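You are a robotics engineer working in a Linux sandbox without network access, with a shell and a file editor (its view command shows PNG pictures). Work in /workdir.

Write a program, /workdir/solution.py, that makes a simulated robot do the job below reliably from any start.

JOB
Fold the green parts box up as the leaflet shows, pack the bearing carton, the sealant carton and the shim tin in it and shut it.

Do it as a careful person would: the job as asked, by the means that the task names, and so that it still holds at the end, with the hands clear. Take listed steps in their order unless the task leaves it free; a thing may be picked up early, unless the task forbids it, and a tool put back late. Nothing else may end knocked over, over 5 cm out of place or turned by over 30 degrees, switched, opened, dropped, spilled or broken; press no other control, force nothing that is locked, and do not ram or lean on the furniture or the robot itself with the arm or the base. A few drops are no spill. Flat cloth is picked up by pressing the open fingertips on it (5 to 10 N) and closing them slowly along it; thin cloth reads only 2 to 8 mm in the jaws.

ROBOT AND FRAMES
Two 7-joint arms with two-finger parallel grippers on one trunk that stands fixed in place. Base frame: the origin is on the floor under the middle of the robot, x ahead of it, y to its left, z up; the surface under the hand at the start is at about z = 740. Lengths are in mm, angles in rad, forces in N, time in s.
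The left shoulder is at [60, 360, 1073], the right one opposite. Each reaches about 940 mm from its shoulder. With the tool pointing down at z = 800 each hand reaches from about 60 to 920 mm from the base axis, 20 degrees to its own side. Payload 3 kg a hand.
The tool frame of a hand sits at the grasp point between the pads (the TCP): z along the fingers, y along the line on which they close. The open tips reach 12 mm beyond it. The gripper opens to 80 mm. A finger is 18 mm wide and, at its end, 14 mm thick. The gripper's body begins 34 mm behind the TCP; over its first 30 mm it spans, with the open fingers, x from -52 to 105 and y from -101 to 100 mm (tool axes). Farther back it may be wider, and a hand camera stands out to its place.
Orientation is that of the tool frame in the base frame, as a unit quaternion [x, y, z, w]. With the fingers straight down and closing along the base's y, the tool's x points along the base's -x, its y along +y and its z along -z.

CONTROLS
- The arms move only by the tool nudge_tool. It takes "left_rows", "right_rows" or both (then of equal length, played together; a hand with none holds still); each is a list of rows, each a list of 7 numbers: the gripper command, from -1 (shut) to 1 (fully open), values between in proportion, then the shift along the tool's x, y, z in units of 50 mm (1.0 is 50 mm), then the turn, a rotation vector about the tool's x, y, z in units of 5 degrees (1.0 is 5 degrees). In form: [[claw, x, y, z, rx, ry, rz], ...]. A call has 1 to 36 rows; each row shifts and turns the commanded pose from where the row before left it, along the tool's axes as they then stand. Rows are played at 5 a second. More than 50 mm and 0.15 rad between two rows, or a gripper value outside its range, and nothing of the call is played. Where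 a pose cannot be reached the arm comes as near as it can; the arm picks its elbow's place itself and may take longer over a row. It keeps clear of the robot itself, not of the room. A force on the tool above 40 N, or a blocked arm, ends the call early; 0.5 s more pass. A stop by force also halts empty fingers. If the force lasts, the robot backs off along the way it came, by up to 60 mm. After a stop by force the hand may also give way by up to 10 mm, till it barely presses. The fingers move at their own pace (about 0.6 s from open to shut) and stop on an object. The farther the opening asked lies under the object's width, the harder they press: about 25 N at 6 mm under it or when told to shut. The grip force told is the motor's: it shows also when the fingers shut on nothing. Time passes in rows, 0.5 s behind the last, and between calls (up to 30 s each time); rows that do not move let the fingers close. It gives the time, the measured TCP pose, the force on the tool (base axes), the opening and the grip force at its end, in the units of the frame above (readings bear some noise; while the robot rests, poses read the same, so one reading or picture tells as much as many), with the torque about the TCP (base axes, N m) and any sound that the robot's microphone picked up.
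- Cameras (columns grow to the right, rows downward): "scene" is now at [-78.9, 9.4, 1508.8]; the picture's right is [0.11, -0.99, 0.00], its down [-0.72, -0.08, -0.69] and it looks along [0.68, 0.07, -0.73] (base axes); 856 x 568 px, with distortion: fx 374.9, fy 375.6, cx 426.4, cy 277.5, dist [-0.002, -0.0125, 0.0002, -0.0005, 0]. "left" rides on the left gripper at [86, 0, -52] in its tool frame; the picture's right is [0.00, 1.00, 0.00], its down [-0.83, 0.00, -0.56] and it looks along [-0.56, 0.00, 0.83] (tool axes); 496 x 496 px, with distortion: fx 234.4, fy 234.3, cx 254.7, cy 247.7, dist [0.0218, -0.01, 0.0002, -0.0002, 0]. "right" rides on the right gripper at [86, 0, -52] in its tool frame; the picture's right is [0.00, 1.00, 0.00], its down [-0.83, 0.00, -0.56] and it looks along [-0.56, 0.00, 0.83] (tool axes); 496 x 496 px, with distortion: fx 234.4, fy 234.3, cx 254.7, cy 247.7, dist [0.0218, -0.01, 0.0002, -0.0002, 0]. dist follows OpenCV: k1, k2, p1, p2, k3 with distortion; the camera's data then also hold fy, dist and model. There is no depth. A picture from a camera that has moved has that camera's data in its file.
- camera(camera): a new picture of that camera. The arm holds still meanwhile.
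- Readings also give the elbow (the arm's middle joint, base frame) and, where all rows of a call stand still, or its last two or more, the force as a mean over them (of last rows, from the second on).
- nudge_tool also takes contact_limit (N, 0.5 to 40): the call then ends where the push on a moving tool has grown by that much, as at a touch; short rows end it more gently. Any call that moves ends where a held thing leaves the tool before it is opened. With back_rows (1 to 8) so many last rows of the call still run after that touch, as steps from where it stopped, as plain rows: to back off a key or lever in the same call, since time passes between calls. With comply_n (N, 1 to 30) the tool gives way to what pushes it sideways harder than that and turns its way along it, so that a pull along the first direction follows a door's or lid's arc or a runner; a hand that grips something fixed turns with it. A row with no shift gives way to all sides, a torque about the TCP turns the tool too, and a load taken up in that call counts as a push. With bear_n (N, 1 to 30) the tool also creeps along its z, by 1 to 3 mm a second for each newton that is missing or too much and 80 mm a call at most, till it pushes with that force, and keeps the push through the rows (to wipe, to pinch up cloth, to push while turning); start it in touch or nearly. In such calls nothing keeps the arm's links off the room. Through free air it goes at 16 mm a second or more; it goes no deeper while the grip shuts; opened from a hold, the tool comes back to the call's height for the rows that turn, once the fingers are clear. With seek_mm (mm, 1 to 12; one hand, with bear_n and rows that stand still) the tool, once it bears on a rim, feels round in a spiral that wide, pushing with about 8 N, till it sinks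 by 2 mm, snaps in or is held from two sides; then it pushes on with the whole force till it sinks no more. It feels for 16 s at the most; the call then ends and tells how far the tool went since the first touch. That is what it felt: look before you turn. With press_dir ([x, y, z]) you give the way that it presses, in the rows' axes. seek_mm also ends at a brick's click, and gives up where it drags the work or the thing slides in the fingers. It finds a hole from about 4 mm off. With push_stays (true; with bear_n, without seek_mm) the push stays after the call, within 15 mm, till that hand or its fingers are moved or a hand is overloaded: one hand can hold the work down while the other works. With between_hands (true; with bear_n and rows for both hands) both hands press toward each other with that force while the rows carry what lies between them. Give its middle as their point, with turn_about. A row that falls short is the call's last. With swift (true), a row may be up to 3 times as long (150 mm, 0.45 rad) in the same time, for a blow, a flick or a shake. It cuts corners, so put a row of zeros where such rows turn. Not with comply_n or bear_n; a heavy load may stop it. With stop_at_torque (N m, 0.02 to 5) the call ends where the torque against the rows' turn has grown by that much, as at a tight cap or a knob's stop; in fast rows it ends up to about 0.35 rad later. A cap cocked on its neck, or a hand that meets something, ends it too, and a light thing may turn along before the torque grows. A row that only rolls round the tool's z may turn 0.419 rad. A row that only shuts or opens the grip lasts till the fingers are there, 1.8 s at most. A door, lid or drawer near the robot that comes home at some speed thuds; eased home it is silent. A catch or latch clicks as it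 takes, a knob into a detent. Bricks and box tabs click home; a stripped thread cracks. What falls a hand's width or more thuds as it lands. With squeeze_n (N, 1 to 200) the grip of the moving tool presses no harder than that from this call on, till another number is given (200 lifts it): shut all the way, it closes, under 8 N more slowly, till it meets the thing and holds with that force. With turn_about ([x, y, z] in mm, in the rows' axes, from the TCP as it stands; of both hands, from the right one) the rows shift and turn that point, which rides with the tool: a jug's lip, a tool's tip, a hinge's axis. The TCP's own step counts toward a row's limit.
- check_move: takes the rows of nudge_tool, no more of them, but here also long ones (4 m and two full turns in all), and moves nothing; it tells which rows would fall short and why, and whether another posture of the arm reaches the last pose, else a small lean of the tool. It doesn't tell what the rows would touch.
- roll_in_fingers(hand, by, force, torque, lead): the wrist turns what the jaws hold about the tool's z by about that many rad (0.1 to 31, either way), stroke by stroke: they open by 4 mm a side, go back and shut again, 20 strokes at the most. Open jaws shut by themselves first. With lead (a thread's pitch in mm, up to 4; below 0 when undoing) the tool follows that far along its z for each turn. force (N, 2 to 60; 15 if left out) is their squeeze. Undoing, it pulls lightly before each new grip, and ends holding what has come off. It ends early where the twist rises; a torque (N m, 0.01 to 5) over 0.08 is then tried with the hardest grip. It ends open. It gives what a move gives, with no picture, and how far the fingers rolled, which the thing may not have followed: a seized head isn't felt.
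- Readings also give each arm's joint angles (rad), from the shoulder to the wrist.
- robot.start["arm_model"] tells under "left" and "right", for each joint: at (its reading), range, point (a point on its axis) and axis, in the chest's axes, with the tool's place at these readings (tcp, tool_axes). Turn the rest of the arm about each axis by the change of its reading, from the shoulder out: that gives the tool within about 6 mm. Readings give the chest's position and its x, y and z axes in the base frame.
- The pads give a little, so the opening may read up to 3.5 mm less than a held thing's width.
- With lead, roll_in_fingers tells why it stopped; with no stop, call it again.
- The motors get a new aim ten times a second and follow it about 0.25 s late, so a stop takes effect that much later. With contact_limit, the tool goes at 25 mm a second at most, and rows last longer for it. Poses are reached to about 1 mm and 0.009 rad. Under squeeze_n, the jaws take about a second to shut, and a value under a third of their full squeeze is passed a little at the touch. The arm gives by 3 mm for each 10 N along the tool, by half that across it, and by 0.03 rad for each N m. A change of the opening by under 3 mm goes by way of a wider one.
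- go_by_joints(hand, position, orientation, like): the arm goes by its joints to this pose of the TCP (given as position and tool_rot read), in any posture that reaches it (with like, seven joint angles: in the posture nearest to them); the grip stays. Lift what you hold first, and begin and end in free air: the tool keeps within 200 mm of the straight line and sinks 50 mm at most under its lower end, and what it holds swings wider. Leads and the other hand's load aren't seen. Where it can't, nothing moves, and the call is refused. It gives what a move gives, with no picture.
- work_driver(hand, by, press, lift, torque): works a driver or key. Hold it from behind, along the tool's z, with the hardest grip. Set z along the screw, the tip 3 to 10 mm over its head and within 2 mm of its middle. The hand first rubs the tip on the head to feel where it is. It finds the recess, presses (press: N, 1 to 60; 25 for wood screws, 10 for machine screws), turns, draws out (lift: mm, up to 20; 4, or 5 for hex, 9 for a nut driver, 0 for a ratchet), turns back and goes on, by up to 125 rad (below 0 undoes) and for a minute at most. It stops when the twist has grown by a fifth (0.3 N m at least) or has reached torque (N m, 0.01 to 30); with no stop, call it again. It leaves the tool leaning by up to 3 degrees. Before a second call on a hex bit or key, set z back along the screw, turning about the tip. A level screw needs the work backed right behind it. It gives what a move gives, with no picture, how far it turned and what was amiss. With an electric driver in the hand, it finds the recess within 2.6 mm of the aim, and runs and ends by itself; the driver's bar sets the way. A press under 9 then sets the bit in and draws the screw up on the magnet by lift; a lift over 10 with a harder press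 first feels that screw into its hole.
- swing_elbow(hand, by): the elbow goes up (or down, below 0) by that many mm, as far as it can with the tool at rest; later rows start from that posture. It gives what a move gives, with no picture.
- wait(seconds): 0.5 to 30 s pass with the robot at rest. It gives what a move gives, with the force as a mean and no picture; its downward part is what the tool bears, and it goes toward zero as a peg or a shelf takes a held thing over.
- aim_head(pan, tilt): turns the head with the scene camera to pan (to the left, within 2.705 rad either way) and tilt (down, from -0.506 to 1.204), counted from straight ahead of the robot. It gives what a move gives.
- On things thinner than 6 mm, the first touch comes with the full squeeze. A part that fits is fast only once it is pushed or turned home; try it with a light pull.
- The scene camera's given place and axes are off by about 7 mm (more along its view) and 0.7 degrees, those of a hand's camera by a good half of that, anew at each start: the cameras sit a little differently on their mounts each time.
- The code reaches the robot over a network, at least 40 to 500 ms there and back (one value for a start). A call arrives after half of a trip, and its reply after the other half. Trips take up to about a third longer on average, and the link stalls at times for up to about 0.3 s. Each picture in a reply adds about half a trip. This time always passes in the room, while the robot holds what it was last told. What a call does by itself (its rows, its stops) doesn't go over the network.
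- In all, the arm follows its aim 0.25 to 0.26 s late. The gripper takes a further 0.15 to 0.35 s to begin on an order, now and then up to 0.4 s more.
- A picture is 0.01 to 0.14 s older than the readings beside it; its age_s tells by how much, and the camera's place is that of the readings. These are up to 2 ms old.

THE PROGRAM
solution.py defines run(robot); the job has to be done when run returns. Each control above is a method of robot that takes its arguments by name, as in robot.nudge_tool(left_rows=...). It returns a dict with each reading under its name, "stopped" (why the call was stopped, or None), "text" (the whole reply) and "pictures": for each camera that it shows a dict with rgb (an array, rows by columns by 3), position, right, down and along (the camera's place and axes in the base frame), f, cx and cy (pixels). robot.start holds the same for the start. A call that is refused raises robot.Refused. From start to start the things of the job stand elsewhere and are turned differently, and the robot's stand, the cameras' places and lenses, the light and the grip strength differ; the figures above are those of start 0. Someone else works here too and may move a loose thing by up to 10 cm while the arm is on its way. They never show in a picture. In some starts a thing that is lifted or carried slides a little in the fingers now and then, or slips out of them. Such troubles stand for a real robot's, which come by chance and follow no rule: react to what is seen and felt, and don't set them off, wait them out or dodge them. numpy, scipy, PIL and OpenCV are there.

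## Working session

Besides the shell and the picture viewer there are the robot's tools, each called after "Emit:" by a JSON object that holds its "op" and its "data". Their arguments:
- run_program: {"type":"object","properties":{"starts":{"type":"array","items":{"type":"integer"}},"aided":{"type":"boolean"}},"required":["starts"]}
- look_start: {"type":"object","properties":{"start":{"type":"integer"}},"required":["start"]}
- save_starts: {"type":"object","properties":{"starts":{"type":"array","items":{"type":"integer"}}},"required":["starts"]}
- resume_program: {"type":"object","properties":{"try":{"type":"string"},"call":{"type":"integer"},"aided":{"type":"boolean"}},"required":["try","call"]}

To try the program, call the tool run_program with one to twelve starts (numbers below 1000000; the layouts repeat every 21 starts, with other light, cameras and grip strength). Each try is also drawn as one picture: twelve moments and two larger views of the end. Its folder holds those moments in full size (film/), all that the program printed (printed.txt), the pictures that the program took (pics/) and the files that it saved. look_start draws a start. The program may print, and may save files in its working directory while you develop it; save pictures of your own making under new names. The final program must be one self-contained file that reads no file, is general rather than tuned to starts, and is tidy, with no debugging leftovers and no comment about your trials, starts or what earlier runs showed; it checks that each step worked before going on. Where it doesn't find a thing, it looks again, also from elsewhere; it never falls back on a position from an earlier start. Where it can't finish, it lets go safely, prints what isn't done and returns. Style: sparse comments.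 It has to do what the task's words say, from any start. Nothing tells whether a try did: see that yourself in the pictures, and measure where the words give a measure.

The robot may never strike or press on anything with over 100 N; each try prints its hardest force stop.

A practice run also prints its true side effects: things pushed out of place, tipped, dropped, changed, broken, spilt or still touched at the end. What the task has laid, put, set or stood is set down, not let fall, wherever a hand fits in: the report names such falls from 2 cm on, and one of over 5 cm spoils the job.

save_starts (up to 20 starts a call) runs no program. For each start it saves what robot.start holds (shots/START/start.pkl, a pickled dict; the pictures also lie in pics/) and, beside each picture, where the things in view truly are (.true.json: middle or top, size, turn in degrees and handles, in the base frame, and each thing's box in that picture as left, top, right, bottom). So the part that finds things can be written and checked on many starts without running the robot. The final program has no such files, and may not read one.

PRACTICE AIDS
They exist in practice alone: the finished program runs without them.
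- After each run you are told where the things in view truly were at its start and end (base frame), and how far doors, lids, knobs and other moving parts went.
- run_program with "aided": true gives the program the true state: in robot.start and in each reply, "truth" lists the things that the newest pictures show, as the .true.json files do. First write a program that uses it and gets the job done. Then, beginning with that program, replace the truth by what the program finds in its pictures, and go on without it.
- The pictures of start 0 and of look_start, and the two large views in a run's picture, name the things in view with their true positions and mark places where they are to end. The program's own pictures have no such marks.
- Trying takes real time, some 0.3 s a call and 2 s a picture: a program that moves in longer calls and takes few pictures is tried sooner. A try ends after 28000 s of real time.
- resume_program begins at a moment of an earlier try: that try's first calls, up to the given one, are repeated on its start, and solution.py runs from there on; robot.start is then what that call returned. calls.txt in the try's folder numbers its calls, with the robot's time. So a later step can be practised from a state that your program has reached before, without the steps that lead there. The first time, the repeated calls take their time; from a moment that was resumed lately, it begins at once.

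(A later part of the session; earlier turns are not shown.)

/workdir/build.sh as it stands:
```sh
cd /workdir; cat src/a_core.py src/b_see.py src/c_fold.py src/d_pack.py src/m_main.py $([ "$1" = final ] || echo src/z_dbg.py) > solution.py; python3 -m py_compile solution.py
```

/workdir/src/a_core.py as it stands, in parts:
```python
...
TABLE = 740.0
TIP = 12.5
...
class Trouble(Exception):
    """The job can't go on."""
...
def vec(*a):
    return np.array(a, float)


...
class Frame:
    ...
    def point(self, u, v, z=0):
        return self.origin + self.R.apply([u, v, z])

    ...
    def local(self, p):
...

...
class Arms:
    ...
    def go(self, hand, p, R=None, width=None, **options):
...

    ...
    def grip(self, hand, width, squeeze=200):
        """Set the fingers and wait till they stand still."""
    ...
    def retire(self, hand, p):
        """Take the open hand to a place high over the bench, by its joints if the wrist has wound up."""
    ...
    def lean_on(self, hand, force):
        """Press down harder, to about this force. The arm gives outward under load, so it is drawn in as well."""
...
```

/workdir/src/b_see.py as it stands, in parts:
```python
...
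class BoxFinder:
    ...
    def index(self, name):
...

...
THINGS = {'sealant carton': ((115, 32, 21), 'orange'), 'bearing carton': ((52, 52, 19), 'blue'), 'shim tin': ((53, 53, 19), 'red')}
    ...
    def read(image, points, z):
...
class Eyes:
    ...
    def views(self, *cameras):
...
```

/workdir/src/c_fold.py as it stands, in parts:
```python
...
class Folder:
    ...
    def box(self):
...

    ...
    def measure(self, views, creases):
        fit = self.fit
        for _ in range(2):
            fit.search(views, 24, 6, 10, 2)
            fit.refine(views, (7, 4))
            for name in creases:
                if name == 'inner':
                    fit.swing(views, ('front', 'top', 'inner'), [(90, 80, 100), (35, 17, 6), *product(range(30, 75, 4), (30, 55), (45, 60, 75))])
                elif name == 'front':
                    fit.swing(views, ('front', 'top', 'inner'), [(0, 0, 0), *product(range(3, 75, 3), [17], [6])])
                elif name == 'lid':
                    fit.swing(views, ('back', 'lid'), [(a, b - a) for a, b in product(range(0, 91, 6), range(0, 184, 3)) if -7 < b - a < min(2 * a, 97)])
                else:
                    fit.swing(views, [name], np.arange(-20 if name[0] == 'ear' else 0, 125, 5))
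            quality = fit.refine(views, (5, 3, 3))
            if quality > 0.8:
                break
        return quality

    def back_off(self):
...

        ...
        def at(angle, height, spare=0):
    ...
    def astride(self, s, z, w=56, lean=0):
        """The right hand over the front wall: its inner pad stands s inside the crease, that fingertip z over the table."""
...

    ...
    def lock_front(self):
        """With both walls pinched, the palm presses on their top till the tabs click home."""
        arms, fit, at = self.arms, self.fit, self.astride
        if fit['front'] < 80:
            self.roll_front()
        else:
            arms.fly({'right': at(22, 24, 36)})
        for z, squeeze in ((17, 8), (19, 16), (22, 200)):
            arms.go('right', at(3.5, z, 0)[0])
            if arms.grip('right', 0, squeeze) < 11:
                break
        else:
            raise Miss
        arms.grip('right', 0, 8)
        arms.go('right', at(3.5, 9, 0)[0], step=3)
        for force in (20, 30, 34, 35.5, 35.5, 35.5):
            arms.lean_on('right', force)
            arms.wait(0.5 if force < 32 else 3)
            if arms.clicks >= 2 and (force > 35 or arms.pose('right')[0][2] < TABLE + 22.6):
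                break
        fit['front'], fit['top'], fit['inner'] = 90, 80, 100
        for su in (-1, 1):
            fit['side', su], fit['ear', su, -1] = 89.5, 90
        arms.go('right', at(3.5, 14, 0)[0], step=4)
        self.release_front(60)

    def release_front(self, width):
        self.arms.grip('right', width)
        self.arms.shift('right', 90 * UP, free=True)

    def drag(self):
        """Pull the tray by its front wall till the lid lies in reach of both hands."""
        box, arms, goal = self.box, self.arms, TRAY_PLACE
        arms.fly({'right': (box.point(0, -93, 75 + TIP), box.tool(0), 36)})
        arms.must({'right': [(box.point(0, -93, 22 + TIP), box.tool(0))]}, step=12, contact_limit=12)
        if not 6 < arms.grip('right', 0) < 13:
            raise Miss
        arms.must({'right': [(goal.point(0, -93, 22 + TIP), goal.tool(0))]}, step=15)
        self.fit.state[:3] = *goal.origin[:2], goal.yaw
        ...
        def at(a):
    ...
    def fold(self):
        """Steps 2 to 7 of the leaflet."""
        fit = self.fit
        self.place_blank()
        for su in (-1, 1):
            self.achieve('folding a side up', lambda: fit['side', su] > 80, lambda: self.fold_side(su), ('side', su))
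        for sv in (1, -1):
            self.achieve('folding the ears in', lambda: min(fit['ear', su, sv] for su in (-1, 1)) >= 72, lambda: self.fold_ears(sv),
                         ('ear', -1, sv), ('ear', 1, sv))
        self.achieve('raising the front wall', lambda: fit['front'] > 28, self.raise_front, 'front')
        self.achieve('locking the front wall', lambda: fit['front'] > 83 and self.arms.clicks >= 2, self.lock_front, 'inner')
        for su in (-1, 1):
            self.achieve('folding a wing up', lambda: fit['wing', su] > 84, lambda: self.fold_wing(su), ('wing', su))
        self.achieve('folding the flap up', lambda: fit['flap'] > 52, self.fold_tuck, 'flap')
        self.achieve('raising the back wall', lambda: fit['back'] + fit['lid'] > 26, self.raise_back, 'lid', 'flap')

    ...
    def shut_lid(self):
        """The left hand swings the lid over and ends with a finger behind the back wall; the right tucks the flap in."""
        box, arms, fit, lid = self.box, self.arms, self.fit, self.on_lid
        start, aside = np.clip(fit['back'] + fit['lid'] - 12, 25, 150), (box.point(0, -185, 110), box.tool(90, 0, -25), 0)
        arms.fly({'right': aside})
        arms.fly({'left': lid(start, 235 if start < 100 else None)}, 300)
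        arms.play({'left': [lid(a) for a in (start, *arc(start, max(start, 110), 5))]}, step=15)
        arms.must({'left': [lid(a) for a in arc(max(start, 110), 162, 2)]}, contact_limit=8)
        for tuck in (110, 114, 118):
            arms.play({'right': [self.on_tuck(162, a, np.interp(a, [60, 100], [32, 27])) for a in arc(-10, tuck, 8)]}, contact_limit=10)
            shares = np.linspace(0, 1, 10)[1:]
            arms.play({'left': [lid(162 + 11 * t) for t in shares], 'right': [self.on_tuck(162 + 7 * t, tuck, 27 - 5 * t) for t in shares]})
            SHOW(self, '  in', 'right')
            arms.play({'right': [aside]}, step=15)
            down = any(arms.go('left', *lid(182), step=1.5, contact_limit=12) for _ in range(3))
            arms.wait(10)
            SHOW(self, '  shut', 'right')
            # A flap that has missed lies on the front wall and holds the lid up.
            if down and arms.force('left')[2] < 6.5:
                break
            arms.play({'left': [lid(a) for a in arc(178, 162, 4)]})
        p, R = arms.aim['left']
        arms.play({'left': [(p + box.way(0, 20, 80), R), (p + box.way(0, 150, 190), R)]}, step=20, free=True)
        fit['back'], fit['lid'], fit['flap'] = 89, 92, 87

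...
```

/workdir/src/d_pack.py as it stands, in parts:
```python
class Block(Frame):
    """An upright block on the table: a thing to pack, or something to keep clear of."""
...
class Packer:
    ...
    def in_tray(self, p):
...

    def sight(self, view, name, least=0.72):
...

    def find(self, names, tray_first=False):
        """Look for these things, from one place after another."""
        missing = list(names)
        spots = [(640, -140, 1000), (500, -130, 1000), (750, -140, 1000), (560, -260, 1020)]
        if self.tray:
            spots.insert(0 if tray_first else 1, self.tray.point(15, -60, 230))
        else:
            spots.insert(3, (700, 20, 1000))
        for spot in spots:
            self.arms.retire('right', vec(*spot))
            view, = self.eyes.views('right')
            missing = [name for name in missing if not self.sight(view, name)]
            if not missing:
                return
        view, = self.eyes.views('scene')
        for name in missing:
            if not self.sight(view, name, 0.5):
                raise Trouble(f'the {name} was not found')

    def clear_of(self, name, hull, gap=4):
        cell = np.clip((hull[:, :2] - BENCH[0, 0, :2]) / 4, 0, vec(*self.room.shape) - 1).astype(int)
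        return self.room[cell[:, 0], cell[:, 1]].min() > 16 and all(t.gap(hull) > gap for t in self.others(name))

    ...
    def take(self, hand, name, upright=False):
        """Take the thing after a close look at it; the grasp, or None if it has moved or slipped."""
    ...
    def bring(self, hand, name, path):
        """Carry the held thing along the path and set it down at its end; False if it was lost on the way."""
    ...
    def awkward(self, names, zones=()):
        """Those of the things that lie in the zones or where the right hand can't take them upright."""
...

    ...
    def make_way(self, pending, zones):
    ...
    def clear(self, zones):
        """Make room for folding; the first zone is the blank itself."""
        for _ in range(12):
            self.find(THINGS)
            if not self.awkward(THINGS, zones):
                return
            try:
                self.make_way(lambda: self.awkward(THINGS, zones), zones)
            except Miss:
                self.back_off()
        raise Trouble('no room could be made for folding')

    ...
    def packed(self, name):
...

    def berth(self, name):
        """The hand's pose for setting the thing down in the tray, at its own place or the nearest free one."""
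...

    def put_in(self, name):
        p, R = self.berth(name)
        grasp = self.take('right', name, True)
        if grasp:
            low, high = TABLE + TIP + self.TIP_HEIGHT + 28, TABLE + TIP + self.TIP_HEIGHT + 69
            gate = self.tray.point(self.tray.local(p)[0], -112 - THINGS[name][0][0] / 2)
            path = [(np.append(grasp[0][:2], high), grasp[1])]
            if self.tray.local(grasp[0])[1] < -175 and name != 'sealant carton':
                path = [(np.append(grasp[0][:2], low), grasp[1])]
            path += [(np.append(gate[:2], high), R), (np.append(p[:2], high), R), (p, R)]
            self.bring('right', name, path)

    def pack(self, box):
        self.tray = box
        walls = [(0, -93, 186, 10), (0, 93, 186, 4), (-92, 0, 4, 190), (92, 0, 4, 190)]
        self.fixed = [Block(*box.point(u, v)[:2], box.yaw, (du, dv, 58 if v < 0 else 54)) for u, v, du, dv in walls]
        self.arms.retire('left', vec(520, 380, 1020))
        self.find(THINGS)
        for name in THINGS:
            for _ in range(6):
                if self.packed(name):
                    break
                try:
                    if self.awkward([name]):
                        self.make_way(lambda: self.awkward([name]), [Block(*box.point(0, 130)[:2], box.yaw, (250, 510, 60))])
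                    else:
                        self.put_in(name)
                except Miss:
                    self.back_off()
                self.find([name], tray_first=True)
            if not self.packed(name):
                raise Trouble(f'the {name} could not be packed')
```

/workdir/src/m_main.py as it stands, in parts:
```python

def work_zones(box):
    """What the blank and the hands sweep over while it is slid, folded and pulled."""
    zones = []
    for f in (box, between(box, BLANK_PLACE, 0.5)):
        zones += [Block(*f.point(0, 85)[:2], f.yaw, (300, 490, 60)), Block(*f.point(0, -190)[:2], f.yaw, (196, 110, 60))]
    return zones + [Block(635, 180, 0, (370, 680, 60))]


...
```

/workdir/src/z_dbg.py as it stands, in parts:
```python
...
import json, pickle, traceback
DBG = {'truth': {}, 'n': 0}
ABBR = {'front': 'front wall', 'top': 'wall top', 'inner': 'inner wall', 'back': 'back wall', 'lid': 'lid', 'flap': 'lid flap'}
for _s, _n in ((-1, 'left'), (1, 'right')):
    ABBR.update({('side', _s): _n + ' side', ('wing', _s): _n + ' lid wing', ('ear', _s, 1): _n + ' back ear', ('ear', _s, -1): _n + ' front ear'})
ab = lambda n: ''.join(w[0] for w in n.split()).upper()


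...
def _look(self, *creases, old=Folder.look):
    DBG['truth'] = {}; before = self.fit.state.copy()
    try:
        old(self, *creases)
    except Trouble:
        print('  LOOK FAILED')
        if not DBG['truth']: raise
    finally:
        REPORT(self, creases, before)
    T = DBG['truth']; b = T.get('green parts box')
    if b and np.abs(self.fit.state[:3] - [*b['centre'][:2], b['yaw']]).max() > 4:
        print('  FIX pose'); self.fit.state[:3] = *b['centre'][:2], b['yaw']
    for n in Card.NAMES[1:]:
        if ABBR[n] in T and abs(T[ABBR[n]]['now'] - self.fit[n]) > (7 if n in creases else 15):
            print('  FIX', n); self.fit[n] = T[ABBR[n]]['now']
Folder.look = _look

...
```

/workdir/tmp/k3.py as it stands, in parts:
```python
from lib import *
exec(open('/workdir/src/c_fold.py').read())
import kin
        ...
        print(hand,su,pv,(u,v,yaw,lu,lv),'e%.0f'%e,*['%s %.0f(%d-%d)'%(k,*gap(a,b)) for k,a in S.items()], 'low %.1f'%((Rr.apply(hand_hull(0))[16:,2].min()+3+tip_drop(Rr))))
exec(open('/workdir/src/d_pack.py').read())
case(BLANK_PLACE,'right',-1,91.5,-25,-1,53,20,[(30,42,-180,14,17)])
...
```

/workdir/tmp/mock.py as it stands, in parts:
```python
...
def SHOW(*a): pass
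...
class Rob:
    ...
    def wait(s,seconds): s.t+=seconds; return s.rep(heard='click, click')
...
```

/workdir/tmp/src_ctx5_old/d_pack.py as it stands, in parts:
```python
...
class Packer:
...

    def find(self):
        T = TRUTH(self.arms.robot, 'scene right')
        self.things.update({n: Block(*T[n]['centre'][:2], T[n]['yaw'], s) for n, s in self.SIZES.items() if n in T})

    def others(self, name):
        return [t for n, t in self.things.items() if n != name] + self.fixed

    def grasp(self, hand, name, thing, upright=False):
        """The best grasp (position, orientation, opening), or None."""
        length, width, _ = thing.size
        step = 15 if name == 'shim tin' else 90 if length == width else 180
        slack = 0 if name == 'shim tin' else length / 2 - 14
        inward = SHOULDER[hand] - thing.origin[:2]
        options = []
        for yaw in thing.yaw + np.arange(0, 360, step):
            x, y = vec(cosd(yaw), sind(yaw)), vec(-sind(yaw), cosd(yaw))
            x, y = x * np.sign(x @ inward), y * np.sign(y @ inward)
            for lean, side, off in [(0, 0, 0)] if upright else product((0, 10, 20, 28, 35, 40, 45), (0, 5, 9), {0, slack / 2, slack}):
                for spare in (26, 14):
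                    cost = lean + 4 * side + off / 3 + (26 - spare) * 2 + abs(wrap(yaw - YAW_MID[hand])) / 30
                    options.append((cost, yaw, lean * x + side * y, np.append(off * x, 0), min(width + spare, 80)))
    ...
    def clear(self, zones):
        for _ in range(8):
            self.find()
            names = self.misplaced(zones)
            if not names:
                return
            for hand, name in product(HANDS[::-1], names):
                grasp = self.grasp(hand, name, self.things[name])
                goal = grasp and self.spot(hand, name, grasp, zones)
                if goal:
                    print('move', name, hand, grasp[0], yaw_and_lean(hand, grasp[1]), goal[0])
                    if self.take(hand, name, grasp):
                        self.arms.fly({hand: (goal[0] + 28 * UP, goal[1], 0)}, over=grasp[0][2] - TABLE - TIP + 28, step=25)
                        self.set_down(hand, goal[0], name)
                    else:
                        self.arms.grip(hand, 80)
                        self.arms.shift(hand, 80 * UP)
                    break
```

View /workdir/runs/055_start18/film.png

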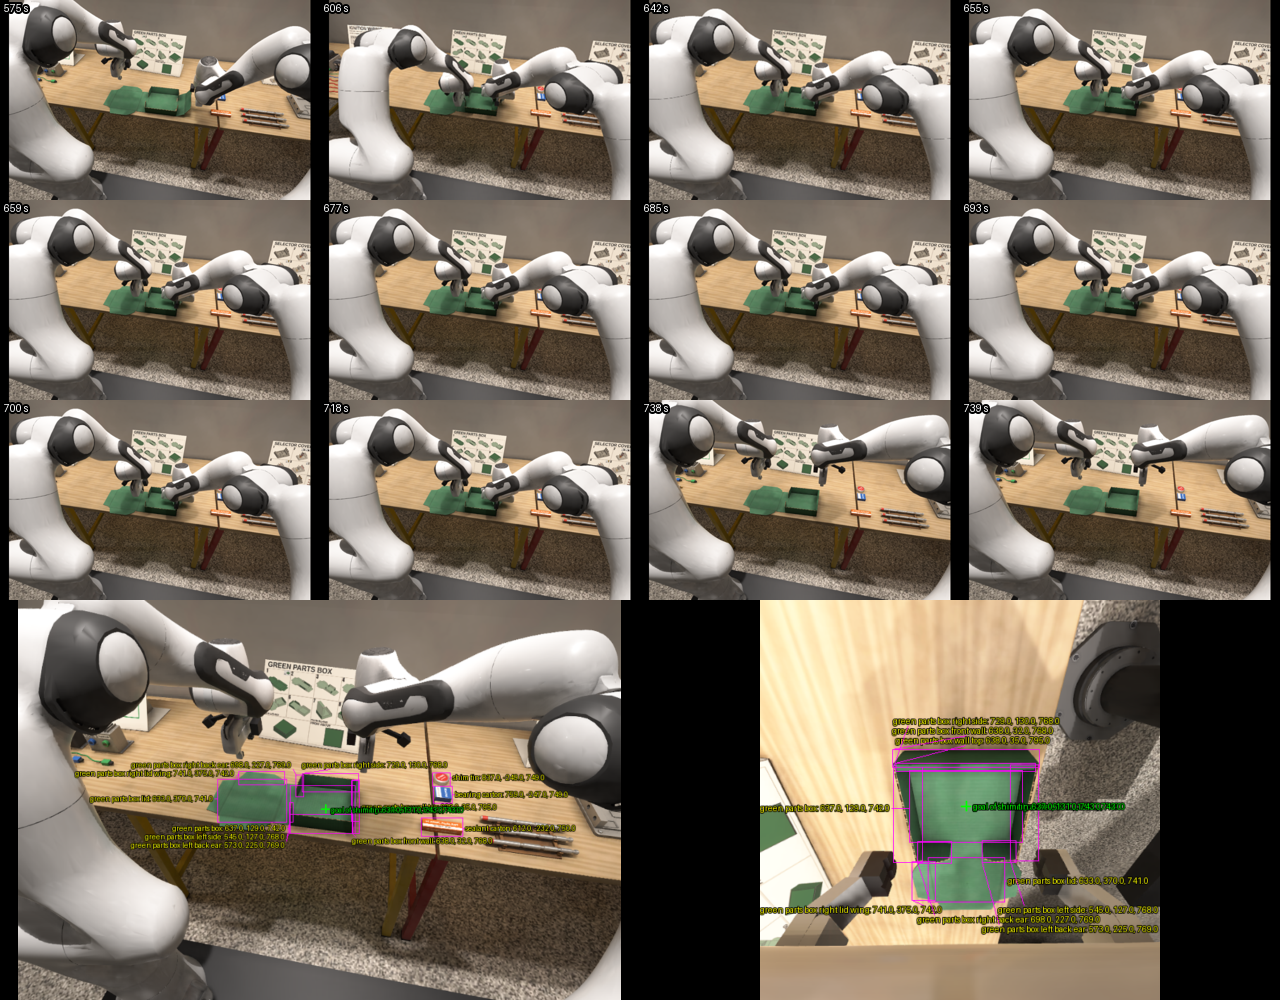

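```bash
cd /workdir && python3 - <<'EOF'
import re
p='src/c_fold.py'; s=open(p).read()
old=s[s.index("        for force in (20, 30, 34, 35.5, 35.5, 35.5):"):s.index("    def release_front")]
new='''        for force in (20, 30, 34, 35.5, 35.5, 35.5):
            arms.lean_on('right', force)
            arms.wait(0.5 if force < 32 else 3)
            if arms.clicks >= 2:
                self.seat_front()
                break
        fit['front'], fit['top'], fit['inner'] = 90, 89, 91
        for su in (-1, 1):
            fit['side', su], fit['ear', su, -1] = 89.5, 90
        arms.go('right', at(3.5, 14, 0)[0], step=4)
        self.release_front(60)

    def seat_front(self):
        """The pinch holds the inner wall back, so the last of the way is pressed with the jaws loose."""
        arms = self.arms
        arms.go('right', self.astride(3.5, 14, 0)[0], step=4)
        arms.grip('right', 16)
        arms.go('right', self.astride(3.5, 9, 0)[0], step=3)
        for force in (25, 32, 34.5, 34.5):
            arms.lean_on('right', force)
            arms.wait(0.5 if force < 33 else 5)

'''
s=s.replace(old,new)
s=s.replace("[(90, 80, 100), (35, 17, 6),","[(90, 89, 91), (35, 17, 6),")
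s=s.replace("            SHOW(self, '  in', 'right')\n","").replace("            SHOW(self, '  shut', 'right')\n","")
s=s.replace("self.lock_front, 'inner')","self.lock_front, 'inner', tries=5)")
open(p,'w').write(s)

p='src/d_pack.py'; s=open(p).read()
old=s[s.index("    def put_in(self, name):"):s.index("def work_zones")]
new='''    def put_in(self, name):
        """True if the thing was set down in the tray."""
        p, R = self.berth(name)
        grasp = self.take('right', name, True)
        if not grasp:
            return False
        low, high = TABLE + TIP + self.TIP_HEIGHT + 28, TABLE + TIP + self.TIP_HEIGHT + 69
        far = self.tray.local(grasp[0])[1] < -175 and name != 'sealant carton'
        path = [(np.append(grasp[0][:2], low if far else high), grasp[1])]
        if not self.in_tray(grasp[0]):
            gate = self.tray.point(self.tray.local(p)[0], -112 - THINGS[name][0][0] / 2)
            path.append((np.append(gate[:2], high), R))
        return self.bring('right', name, path + [(np.append(p[:2], high), R), (p, R)])

    def pack(self, box):
        self.tray = box
        walls = [(0, -93, 186, 10), (0, 93, 186, 4), (-92, 0, 4, 190), (92, 0, 4, 190)]
        self.fixed = [Block(*box.point(u, v)[:2], box.yaw, (du, dv, 58 if v < 0 else 54)) for u, v, du, dv in walls]
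        self.arms.retire('left', vec(520, 380, 1020))
        set_down = set()
        for _ in range(14):
            self.find(THINGS)
            # A thing that has slipped into the tray is taken up again and set down, where the fingers fit.
            names = [n for n in THINGS if not self.packed(n) or not (n in set_down or self.awkward([n]))]
            if not names:
                return
            try:
                if self.awkward(names[:1]):
                    self.make_way(lambda: self.awkward(names[:1]), [Block(*box.point(0, 130)[:2], box.yaw, (250, 510, 60))])
                elif self.put_in(names[0]):
                    set_down.add(names[0])
            except Miss:
                self.back_off()
        raise Trouble(f'the {names[0]} could not be packed')


'''
s=s.replace(old,new)
old=s[s.index("    def find(self, names, tray_first=False):"):s.index("    def clear_of")]
new='''    def find(self):
        """Look for all three things, from one place after another."""
        missing = list(THINGS)
        spots = [(640, -140, 1000), (500, -130, 1000), (750, -140, 1000), (560, -260, 1020)]
        if self.tray:
            spots.insert(0, self.tray.point(15, -60, 230))
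        else:
            spots.insert(3, (700, 20, 1000))
        for spot in spots:
            self.arms.retire('right', vec(*spot))
            view, = self.eyes.views('right')
            missing = [name for name in missing if not self.sight(view, name)]
            if not missing:
                return
        view, = self.eyes.views('scene')
        for name in missing:
            if not self.sight(view, name, 0.5):
                raise Trouble(f'the {name} was not found')

'''
s=s.replace(old,new).replace("self.find(THINGS)","self.find()")
open(p,'w').write(s)
EOF
grep -n "find(" src/*.py tmp/mock.py; cat tmp/mock.py | head -120; cat tmp/t16.py
```

```text
src/d_pack.py:75:    def find(self, names, tray_first=False):
src/d_pack.py:237:            self.find(THINGS)
src/d_pack.py:285:        self.find(THINGS)
src/d_pack.py:297:                self.find([name], tray_first=True)
from lib import *
exec(''.join(open('/workdir/src/'+f).read() for f in ('c_fold.py','d_pack.py','m_main.py')))
def SHOW(*a): pass
import inspect,kin,os
GAP=os.environ.get('GAP'); CACHE={}; GAPS={}
class Rob:
    class Refused(Exception): pass
    def __init__(s,i):
        s.i=i; T=truth(i); s.T=T; s.t=0; s.calls=0; s.bad=set(); s.moves=[]
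        s.P={'left':(vec(480,293,998),DOWN),'right':(vec(648,-197,1003),DOWN)}; s.w={'left':80,'right':80}; s.f={h:[0,0,0] for h in HANDS}
        s.items={n:[*T[n]['centre'][:2],T[n]['yaw']] for n in THINGS}; s.held=None; s.start=s.rep()
    def rep(s,**k):
        r=dict(text='',stopped=None,t=s.t,**k)
        for h in HANDS: r.update({h+'_position':s.P[h][0].tolist(),h+'_tool_rot':s.P[h][1].as_quat().tolist(),h+'_grip_width':s.w[h],h+'_force':s.f[h],h+'_joint angles':[0]*7})
        return r
    def check(s,k,names):
        P=dict(s.P); n=len(k.get('left_rows') or k.get('right_rows'))
        for i in range(n):
            for h in HANDS:
                if k.get(h+'_rows'):
                    r=k[h+'_rows'][i]; p,R=P[h]; P[h]=(p+R.apply(vec(*r[1:4])*50),R*Rot.from_rotvec(np.radians(vec(*r[4:])*5)))
            if np.linalg.norm(P['left'][0]-P['right'][0])>420 or (i%2 and i<n-1): continue
            S=[]
            for h in HANDS:
                key=(h,*np.round(P[h][0]/3),*np.round(P[h][1].as_rotvec()*40))
                if key not in CACHE: CACHE[key]=kin.spheres(h,kin.ik(h,*P[h],0.2)[0])
                S.append(CACHE[key])
            a,b=S; g=(np.linalg.norm(a[:,None,:3]-b[None,:,:3],axis=2)-a[:,None,3]-b[None,:,3]).min()
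            who=tuple([x for x in names if x not in('play','go','fly','must','shift','<lambda>','achieve','stay','grip')][:3])
            GAPS[who]=min(GAPS.get(who,(999,)),(g,s.calls,i,str(P['left'][0]),str(P['right'][0])))
    def wait(s,seconds): s.t+=seconds; return s.rep(heard='click, click')
    def nudge_tool(s,**k):
        s.calls+=1; names=[f.function for f in inspect.stack()[1:9]]
        if GAP: s.check(k,names)
        for h in HANDS:
            rows=k.get(h+'_rows')
            if not rows: continue
            assert 1<=len(rows)<=36; n=len(rows)
            for r in rows:
                assert np.linalg.norm(r[1:4])<=1 and np.radians(np.linalg.norm(r[4:])*5)<=0.15 and -1<=r[0]<=1,(r,names)
                p,R=s.P[h]; s.P[h]=(p+R.apply(vec(*r[1:4])*50),R*Rot.from_rotvec(np.radians(vec(*r[4:])*5)))
                p,R=s.P[h]; axis=R.apply(UP); d=np.append(SHOULDER[h],1073)-(p-207*axis); al=d@axis
                e=np.hypot(al,np.linalg.norm(d-al*axis)-88)-719
                roll=wrap(yaw_and_lean(h,R)[0]-np.degrees(np.arctan2(-d[1],-d[0]))-(45 if h=='right' else -45))
                who=[x for x in names if x not in('play','go','fly','must','shift','<lambda>','achieve','stay','grip')][:2]
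                if e>0 or abs(roll)>158: s.bad.add((h[0],*who,'reach' if e>0 else 'roll'))
            s.w[h]=(r[0]+1)*40
            s.f[h]=[0,0,k['bear_n']] if k.get('push_stays') else [0,0,35] if 'lean_on' in names else [0,0,0]
            if r[0]==-1:
                if 'take' in names and not s.held:
                    nm=min(s.items,key=lambda n:np.linalg.norm(s.items[n][:2]-p[:2])); it=s.items[nm]
                    s.held=(h,nm,R.inv().apply(vec(*it[:2],750)-p),it[2]-yaw_and_lean(h,R)[0],R,it[2]); s.moves.append(h[0]+nm[2]+'%.0f'%np.linalg.norm(yaw_and_lean(h,R)[1]))
                if s.held and s.held[0]==h:
                    s.w[h]=THINGS[s.held[1]][0][1]; s.items[s.held[1]]=[*(p+R.apply(s.held[2]))[:2],s.held[5]+np.degrees((R*s.held[4].inv()).as_rotvec()[2])]
                if 'drag' in names or 'lock_front' in names: s.w[h]=9
                if 'raise_back' in names and h=='left': s.w[h]=2.5
            elif s.held and s.held[0]==h: s.held=None
        s.t+=n*0.2+1
        return s.rep()
def fb(self):
    r=self.arms.robot; b=r.T['green parts box']; self.fit.state[:3]=*b['centre'][:2],b['yaw']
    return [view(p) for p in sorted(glob.glob(f'shots/{r.i}/pics/*.png')) if 'scene' not in p]
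Folder.find_blank=fb
Eyes.views=lambda self,*c:[None]*len(c)
BoxFinder.search=BoxFinder.swing=lambda *a:None; BoxFinder.refine=lambda *a:1
def sight(self,view,name,least=0):
    it=self.arms.robot.items[name]; self.things[name]=thing_at(name,*it,3*self.in_tray(vec(*it[:2],740))); return True
Packer.sight=sight
for i in map(int,sys.argv[1:]) if sys.argv[1:] else range(20):
    r=Rob(i); t=time.time(); print(i,end=' '); run(r); print('   ',r.calls,int(r.t),'%.0fs'%(time.time()-t),r.moves,sorted(r.bad))
for k,g in GAPS.items():
    if g[0]<20: print(k,int(g[0]),*g[1:])
from lib import *
import os,re
from multiprocessing import Pool
def job(a):
    p,M,T=a; v=view(p,M); out=[]
    for n in THINGS:
        r=find_thing(v,n); span={'s':180,'b':90}[n[0]]
        e=np.array(r[1:])-[*T[n]['centre'][:2],T[n]['yaw']]; e[2]=wrap(e[2],0,span)*(n!='shim tin')
        out.append((p,n,r[0],*e))
    return out
J=[]
for run in sorted(glob.glob('/workdir/runs/054_start*')+glob.glob('/workdir/runs/039_start*')+glob.glob('/workdir/runs/05[5-9]_start*')):
    st=int(run.split('start')[1])%21
    if st==20 or not os.path.exists(run+'/look01.pkl'): continue
    T=truth(st); d=load(run+'/look01.pkl'); M={**d['M'],'scene':np.zeros(6)}
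    for p in sorted(glob.glob(run+'/pics/*.png')):
        k=int(os.path.basename(p)[:3])
        if k<=23 and k not in(1,2,3) and 'left' not in p: J.append((p,M,T))
R=sum(Pool(2).map(job,J),[])
for n in THINGS:
    for cam in ('right','scene'):
        A=np.array([r[2:] for r in R if r[1]==n and cam in r[0]]); ok=A[:,0]>(0.72 if cam=='right' else 0.5); d=np.hypot(A[:,1],A[:,2])
        print(n,cam,len(A),'accepted',ok.sum(),'err p50 p90 max',np.percentile(d[ok],[50,90,100]) if ok.any() else '','n>8:',(d[ok]>8).sum(),'false max %.2f'%A[d>25,0].max(initial=0),'rejected true',((~ok)&(d<25)).sum())
print([(r[0][18:],r[1][:4],round(float(r[2]),2),int(np.hypot(r[3],r[4]))) for r in R if r[2]>0.72 and np.hypot(r[3],r[4])>8 and 'right' in r[0]])Traceback (most recent call last):
  File "<stdin>", line 34, in <module>
ValueError: substring not found
```

```bash
cd /workdir && python3 - <<'EOF'
p='src/d_pack.py'; s=open(p).read()
old=s[s.index("    def put_in(self, name):"):]
new='''    def put_in(self, name):
        """True if the thing was set down in the tray."""
        p, R = self.berth(name)
        grasp = self.take('right', name, True)
        if not grasp:
            return False
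        low, high = TABLE + TIP + self.TIP_HEIGHT + 28, TABLE + TIP + self.TIP_HEIGHT + 69
        far = self.tray.local(grasp[0])[1] < -175 and name != 'sealant carton'
        path = [(np.append(grasp[0][:2], low if far else high), grasp[1])]
        if not self.in_tray(grasp[0]):
            gate = self.tray.point(self.tray.local(p)[0], -112 - THINGS[name][0][0] / 2)
            path.append((np.append(gate[:2], high), R))
        return self.bring('right', name, path + [(np.append(p[:2], high), R), (p, R)])

    def pack(self, box):
        self.tray = box
        walls = [(0, -93, 186, 10), (0, 93, 186, 4), (-92, 0, 4, 190), (92, 0, 4, 190)]
        self.fixed = [Block(*box.point(u, v)[:2], box.yaw, (du, dv, 58 if v < 0 else 54)) for u, v, du, dv in walls]
        self.arms.retire('left', vec(520, 380, 1020))
        set_down = set()
        for _ in range(14):
            self.find()
            # A thing that has slipped into the tray is taken up again and set down, where the fingers fit.
            names = [n for n in THINGS if not self.packed(n) or not (n in set_down or self.awkward([n]))]
            if not names:
                return
            try:
                if self.awkward(names[:1]):
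                    self.make_way(lambda: self.awkward(names[:1]), [Block(*box.point(0, 130)[:2], box.yaw, (250, 510, 60))])
                elif self.put_in(names[0]):
                    set_down.add(names[0])
            except Miss:
                self.back_off()
        raise Trouble(f'the {names[0]} could not be packed')
'''
s=s.replace(old,new)
old=s[s.index("    def find(self, names, tray_first=False):"):s.index("    def clear_of")]
new='''    def find(self):
        """Look for all three things, from one place after another."""
        missing = list(THINGS)
        spots = [(640, -140, 1000), (500, -130, 1000), (750, -140, 1000), (560, -260, 1020)]
        if self.tray:
            spots.insert(1, self.tray.point(15, -60, 230))
        else:
            spots.insert(3, (700, 20, 1000))
        for spot in spots:
            self.arms.retire('right', vec(*spot))
            view, = self.eyes.views('right')
            missing = [name for name in missing if not self.sight(view, name)]
            if not missing:
                return
        view, = self.eyes.views('scene')
        for name in missing:
            if not self.sight(view, name, 0.5):
                raise Trouble(f'the {name} was not found')

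'''
s=s.replace(old,new).replace("self.find(THINGS)","self.find()")
open(p,'w').write(s)

# debug build: report only, never correct with truth; details go to a file
p='src/z_dbg.py'; s=open(p).read()
a=s.index("    T = DBG['truth']; b = T.get('green parts box')\n    if b and np.abs"); b=s.index("Folder.look = _look")
s=s[:a]+s[b:]
s=s.replace("        print('  LOOK FAILED')\n        if not DBG['truth']: raise\n","        print('  LOOK FAILED')\n        raise\n")
s=s.replace("DBG = {'truth': {}, 'n': 0}\n","""DBG = {'truth': {}, 'n': 0}
import builtins
def print(*a, **k):
    with open('dbg.txt', 'a') as f: builtins.print(*a, **k, file=f)
    if a and str(a[0]).startswith(('Not done', 'The box')): builtins.print(*a)
""")
open(p,'w').write(s)
EOF
cd tmp && sed -i "s/def wait(s,seconds): s.t+=seconds; return s.rep(heard='click, click')/def wait(s,seconds): s.t+=seconds; return s.rep(heard='click, click')/" mock.py; cd ..; python3 tmp/mock.py 0 3 9 18 2>&1 | tail -20; sh build.sh; grep -n "lock_front" src/c_fold.py
```

```text
0 The box is folded, packed and shut.
    310 894 8s ['ra0', 'ri0', 'ra0', 'ra0', 'ra0', 'ri0'] []
3 The box is folded, packed and shut.
    295 868 8s ['ra0', 'ri35', 'ra0', 'ra0', 'ri0'] []
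9 The box is folded, packed and shut.
    310 894 6s ['ra10', 'ra0', 'ri0', 'ra0', 'ra0', 'ri0'] []
18 The box is folded, packed and shut.
    310 904 12s ['ra0', 'ra40', 'ri10', 'ra0', 'ra0', 'ri0'] []
309:    def lock_front(self):
441:        self.achieve('locking the front wall', lambda: fit['front'] > 83 and self.arms.clicks >= 2, self.lock_front, 'inner', tries=5)
```

Emit:
{"op": "run_program", "data": {"starts": [24,30,31,32,33,34,35,36,37,38,39,40], "aided": true}}

```text
start 24: the program ran to its end; ended at 963 s after 386 calls; force stops 0; side effects: none; picture: runs/056_start24/film.png
truly, at the start (base frame, mm): green parts box middle [713.0, 41.0, 741.0], turned -1.0 degrees; bearing carton middle [582.0, -162.0, 749.0], turned 28.0 degrees; green parts box inside top [713.0, 43.0, 743.0], turned -1.0 degrees; sealant carton middle [629.0, -271.0, 750.0], turned 36.0 degrees; shim tin middle [930.0, -207.0, 749.0], turned -5.0 degrees; green parts box left back ear middle [597.0, 165.0, 741.0], turned to 0.0 degrees (shut 90.0, open 0.0); green parts box left lid wing middle [608.0, 287.0, 741.0], turned to 0.0 degrees (shut 90.0, open 0.0); green parts box left side middle [595.0, 42.0, 741.0], turned to 0.0 degrees (shut 90.0, open 0.0); green parts box back wall middle [715.0, 164.0, 741.0], turned to -0.0 degrees (shut 90.0, open 0.0); green parts box lid middle [716.0, 282.0, 741.0], turned to 0.0 degrees (shut 90.0, open 0.0); green parts box lid flap middle [717.0, 396.0, 741.0], turned to 0.0 degrees (shut 90.0, open 0.0); selector rail middle [576.0, -625.0, 759.0], turned -90.0 degrees; green parts box left front ear middle [594.0, -80.0, 741.0], turned to -0.0 degrees (shut 90.0, open 0.0); selector rail middle [620.0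, -625.0, 759.0], turned -90.0 degrees; green parts box inner wall middle [711.0, -142.0, 741.0], turned to -0.0 degrees (shut 90.0, open 0.0); green parts box right back ear middle [833.0, 162.0, 741.0], turned to 0.0 degrees (shut 90.0, open 0.0)
truly, at the end (base frame, mm): green parts box wall top middle [651.0, -127.0, 795.0], turned to 84.5 degrees (shut 90.0, open 0.0); green parts box left side middle [559.0, -34.0, 768.0], turned to 89.6 degrees (shut 90.0, open 0.0); green parts box left lid wing middle [563.0, -30.0, 770.0], turned to 88.1 degrees (shut 90.0, open 0.0); green parts box left back ear middle [588.0, 60.0, 768.0], turned to 89.5 degrees (shut 90.0, open 0.0); green parts box inner wall middle [651.0, -123.0, 769.0], turned to 94.7 degrees (shut 90.0, open 0.0); green parts box front wall middle [651.0, -130.0, 768.0], turned to 89.5 degrees (shut 90.0, open 0.0); green parts box lid middle [650.0, -27.0, 791.0], turned to 93.4 degrees (shut 90.0, open 0.0); green parts box lid flap middle [651.0, -119.0, 766.0], turned to 86.5 degrees (shut 90.0, open 0.0); green parts box back wall middle [650.0, 64.0, 768.0], turned to 88.6 degrees (shut 90.0, open 0.0); green parts box right side middle [742.0, -33.0, 768.0], turned to 89.5 degrees (shut 90.0, open 0.0)
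truly, parts that move: green parts box left back ear turns from 90 (shut) to 0 (open) degrees: 0 at the start, -27.9 to 148.9 on the way, 89.5 at the end; green parts box left lid wing turns from 90 (shut) to 0 (open) degrees: 0 at the start, 0 to 148.8 on the way, 88.1 at the end; green parts box left side turns from 90 (shut) to 0 (open) degrees: 0 at the start, 0 to 146.7 on the way, 89.6 at the end; green parts box back wall turns from 90 (shut) to 0 (open) degrees: -0 at the start, -1.6 to 90.5 on the way, 88.6 at the end; green parts box lid turns from 90 (shut) to 0 (open) degrees: 0 at the start, -0.6 to 93.4 on the way, 93.4 at the end; green parts box lid flap turns from 90 (shut) to 0 (open) degrees: 0 at the start, 0 to 114.4 on the way, 86.5 at the end; green parts box left front ear turns from 90 (shut) to 0 (open) degrees: -0 at the start, -27.9 to 142.9 on the way, 89.6 at the end; green parts box inner wall turns from 90 (shut) to 0 (open) degrees: -0 at the start, -0 to 121.3 on the way, 94.7 at the end
The box is folded, packed and shut.

start 30: the program ran to its end; ended at 987 s after 407 calls; force stops 0; side effects: none; picture: runs/056_start30/film.png
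truly, at the start (base frame, mm): green parts box middle [657.0, 243.0, 741.0], turned 10.0 degrees; bearing carton middle [821.0, -80.0, 749.0], turned -153.0 degrees; green parts box inside top [657.0, 244.0, 743.0], turned 10.0 degrees; sealant carton middle [632.0, -89.0, 750.0], turned -68.0 degrees; shim tin middle [729.0, -87.0, 749.0], turned -113.0 degrees; green parts box left side middle [541.0, 222.0, 741.0], turned to 0.0 degrees (shut 90.0, open 0.0); green parts box left back ear middle [520.0, 343.0, 741.0], turned to 0.0 degrees (shut 90.0, open 0.0); green parts box left front ear middle [562.0, 102.0, 741.0], turned to -0.0 degrees (shut 90.0, open 0.0); green parts box back wall middle [636.0, 364.0, 741.0], turned to -0.0 degrees (shut 90.0, open 0.0); green parts box front wall middle [678.0, 121.0, 741.0], turned to -0.0 degrees (shut 90.0, open 0.0); green parts box wall top middle [683.0, 92.0, 741.0], turned to -0.0 degrees (shut 90.0, open 0.0); green parts box inner wall middle [688.0, 63.0, 741.0], turned to -0.0 degrees (shut 90.0, open 0.0); green parts box left lid wing middle [509.0, 465.0, 741.0], turned to 0.0 degrees (shut 90.0, open 0.0); green parts box right side middle [773.0, 263.0, 741.0], turned to 0.0 degrees (shut 90.0, open 0.0); green parts box lid middle [616.0, 480.0, 741.0], turned to 0.0 degrees (shut 90.0, open 0.0); green parts box right back ear middle [752.0, 383.0, 741.0], turned to 0.0 degrees (shut 90.0, open 0.0)
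truly, at the end (base frame, mm): green parts box middle [648.0, -34.0, 741.0], turned 0.0 degrees; green parts box wall top middle [648.0, -127.0, 795.0], turned to 84.7 degrees (shut 90.0, open 0.0); green parts box left lid wing middle [560.0, -30.0, 774.0], turned to 87.9 degrees (shut 90.0, open 0.0); green parts box left side middle [556.0, -34.0, 768.0], turned to 89.3 degrees (shut 90.0, open 0.0); green parts box lid flap middle [648.0, -119.0, 773.0], turned to 87.5 degrees (shut 90.0, open 0.0); green parts box left back ear middle [585.0, 60.0, 768.0], turned to 89.5 degrees (shut 90.0, open 0.0); green parts box inner wall middle [648.0, -123.0, 769.0], turned to 94.5 degrees (shut 90.0, open 0.0); green parts box front wall middle [648.0, -130.0, 768.0], turned to 89.5 degrees (shut 90.0, open 0.0); green parts box lid middle [648.0, -26.0, 795.0], turned to 92.2 degrees (shut 90.0, open 0.0); green parts box back wall middle [648.0, 64.0, 768.0], turned to 87.6 degrees (shut 90.0, open 0.0); green parts box right side middle [739.0, -34.0, 768.0], turned to 89.3 degrees (shut 90.0, open 0.0)
truly, parts that move: green parts box left side turns from 90 (shut) to 0 (open) degrees: 0 at the start, 0 to 147.3 on the way, 89.3 at the end; green parts box left back ear turns from 90 (shut) to 0 (open) degrees: 0 at the start, -29.8 to 143.2 on the way, 89.5 at the end; green parts box left front ear turns from 90 (shut) to 0 (open) degrees: -0 at the start, -29.1 to 144.4 on the way, 89.6 at the end; green parts box back wall turns from 90 (shut) to 0 (open) degrees: -0 at the start, -2.2 to 90.5 on the way, 87.6 at the end; green parts box front wall turns from 90 (shut) to 0 (open) degrees: -0 at the start, -0.1 to 91.1 on the way, 89.5 at the end; green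 parts box wall top turns from 90 (shut) to 0 (open) degrees: -0 at the start, -0.3 to 88.5 on the way, 84.7 at the end; green parts box inner wall turns from 90 (shut) to 0 (open) degrees: -0 at the start, -0.1 to 121 on the way, 94.5 at the end; green parts box left lid wing turns from 90 (shut) to 0 (open) degrees: 0 at the start, 0 to 147.9 on the way, 87.9 at the end
The box is folded, packed and shut.

start 31: the program ran to its end; ended at 942 s after 366 calls; force stops 0; side effects: none; picture: runs/056_start31/film.png
truly, at the start (base frame, mm): green parts box middle [645.0, 199.0, 741.0], turned -2.0 degrees; bearing carton middle [709.0, -209.0, 749.0], turned -118.0 degrees; green parts box inside top [645.0, 200.0, 743.0], turned -2.0 degrees; sealant carton middle [870.0, -15.0, 750.0], turned 166.0 degrees; shim tin middle [820.0, -253.0, 749.0], turned -165.0 degrees; green parts box back wall middle [650.0, 322.0, 741.0], turned to -0.0 degrees (shut 90.0, open 0.0); green parts box left side middle [527.0, 203.0, 741.0], turned to -0.0 degrees (shut 90.0, open 0.0); green parts box left back ear middle [532.0, 325.0, 741.0], turned to 0.0 degrees (shut 90.0, open 0.0); green parts box right side middle [763.0, 195.0, 741.0], turned to 0.0 degrees (shut 90.0, open 0.0); green parts box front wall middle [641.0, 76.0, 741.0], turned to -0.0 degrees (shut 90.0, open 0.0); green parts box right back ear middle [768.0, 317.0, 741.0], turned to 0.0 degrees (shut 90.0, open 0.0); green parts box left front ear middle [523.0, 81.0, 741.0], turned to -0.0 degrees (shut 90.0, open 0.0); green parts box wall top middle [640.0, 46.0, 741.0], turned to -0.0 degrees (shut 90.0, open 0.0); green parts box right front ear middle [759.0, 72.0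, 741.0], turned to -0.0 degrees (shut 90.0, open 0.0); green parts box lid middle [654.0, 440.0, 741.0], turned to 0.0 degrees (shut 90.0, open 0.0); green parts box inner wall middle [639.0, 16.0, 741.0], turned to -0.0 degrees (shut 90.0, open 0.0)
truly, at the end (base frame, mm): green parts box middle [650.0, -31.0, 741.0], turned 0.0 degrees; green parts box wall top middle [650.0, -125.0, 795.0], turned to 85.1 degrees (shut 90.0, open 0.0); green parts box left lid wing middle [562.0, -28.0, 774.0], turned to 87.9 degrees (shut 90.0, open 0.0); green parts box left side middle [558.0, -32.0, 768.0], turned to 89.2 degrees (shut 90.0, open 0.0); green parts box lid flap middle [650.0, -116.0, 774.0], turned to 87.7 degrees (shut 90.0, open 0.0); green parts box left back ear middle [587.0, 62.0, 768.0], turned to 89.4 degrees (shut 90.0, open 0.0); green parts box lid middle [650.0, -24.0, 795.0], turned to 91.9 degrees (shut 90.0, open 0.0); green parts box inner wall middle [650.0, -121.0, 769.0], turned to 94.1 degrees (shut 90.0, open 0.0); green parts box front wall middle [650.0, -128.0, 768.0], turned to 89.5 degrees (shut 90.0, open 0.0); green parts box back wall middle [649.0, 66.0, 768.0], turned to 87.6 degrees (shut 90.0, open 0.0); green parts box right side middle [742.0, -31.0, 768.0], turned to 89.2 degrees (shut 90.0, open 0.0)
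truly, parts that move: green parts box back wall turns from 90 (shut) to 0 (open) degrees: -0 at the start, -1.4 to 90.5 on the way, 87.6 at the end; green parts box left side turns from 90 (shut) to 0 (open) degrees: -0 at the start, -0 to 146.4 on the way, 89.2 at the end; green parts box left back ear turns from 90 (shut) to 0 (open) degrees: 0 at the start, -27.9 to 143.5 on the way, 89.4 at the end; green parts box right side turns from 90 (shut) to 0 (open) degrees: 0 at the start, 0 to 146.8 on the way, 89.2 at the end; green parts box front wall turns from 90 (shut) to 0 (open) degrees: -0 at the start, -0 to 91.4 on the way, 89.5 at the end; green parts box right back ear turns from 90 (shut) to 0 (open) degrees: 0 at the start, -27.9 to 144.7 on the way, 89.4 at the end; green parts box left front ear turns from 90 (shut) to 0 (open) degrees: -0 at the start, -27.9 to 144.5 on the way, 89.6 at the end; green parts box wall top turns from 90 (shut) to 0 (open) degrees: -0 at the start, -0.4 to 89.2 on the way, 85.1 at the end
The box is folded, packed and shut.

start 32: the program ran to its end; ended at 1161 s after 447 calls; force stops 1, the hardest at 40 N; side effects: none; picture: runs/056_start32/film.png
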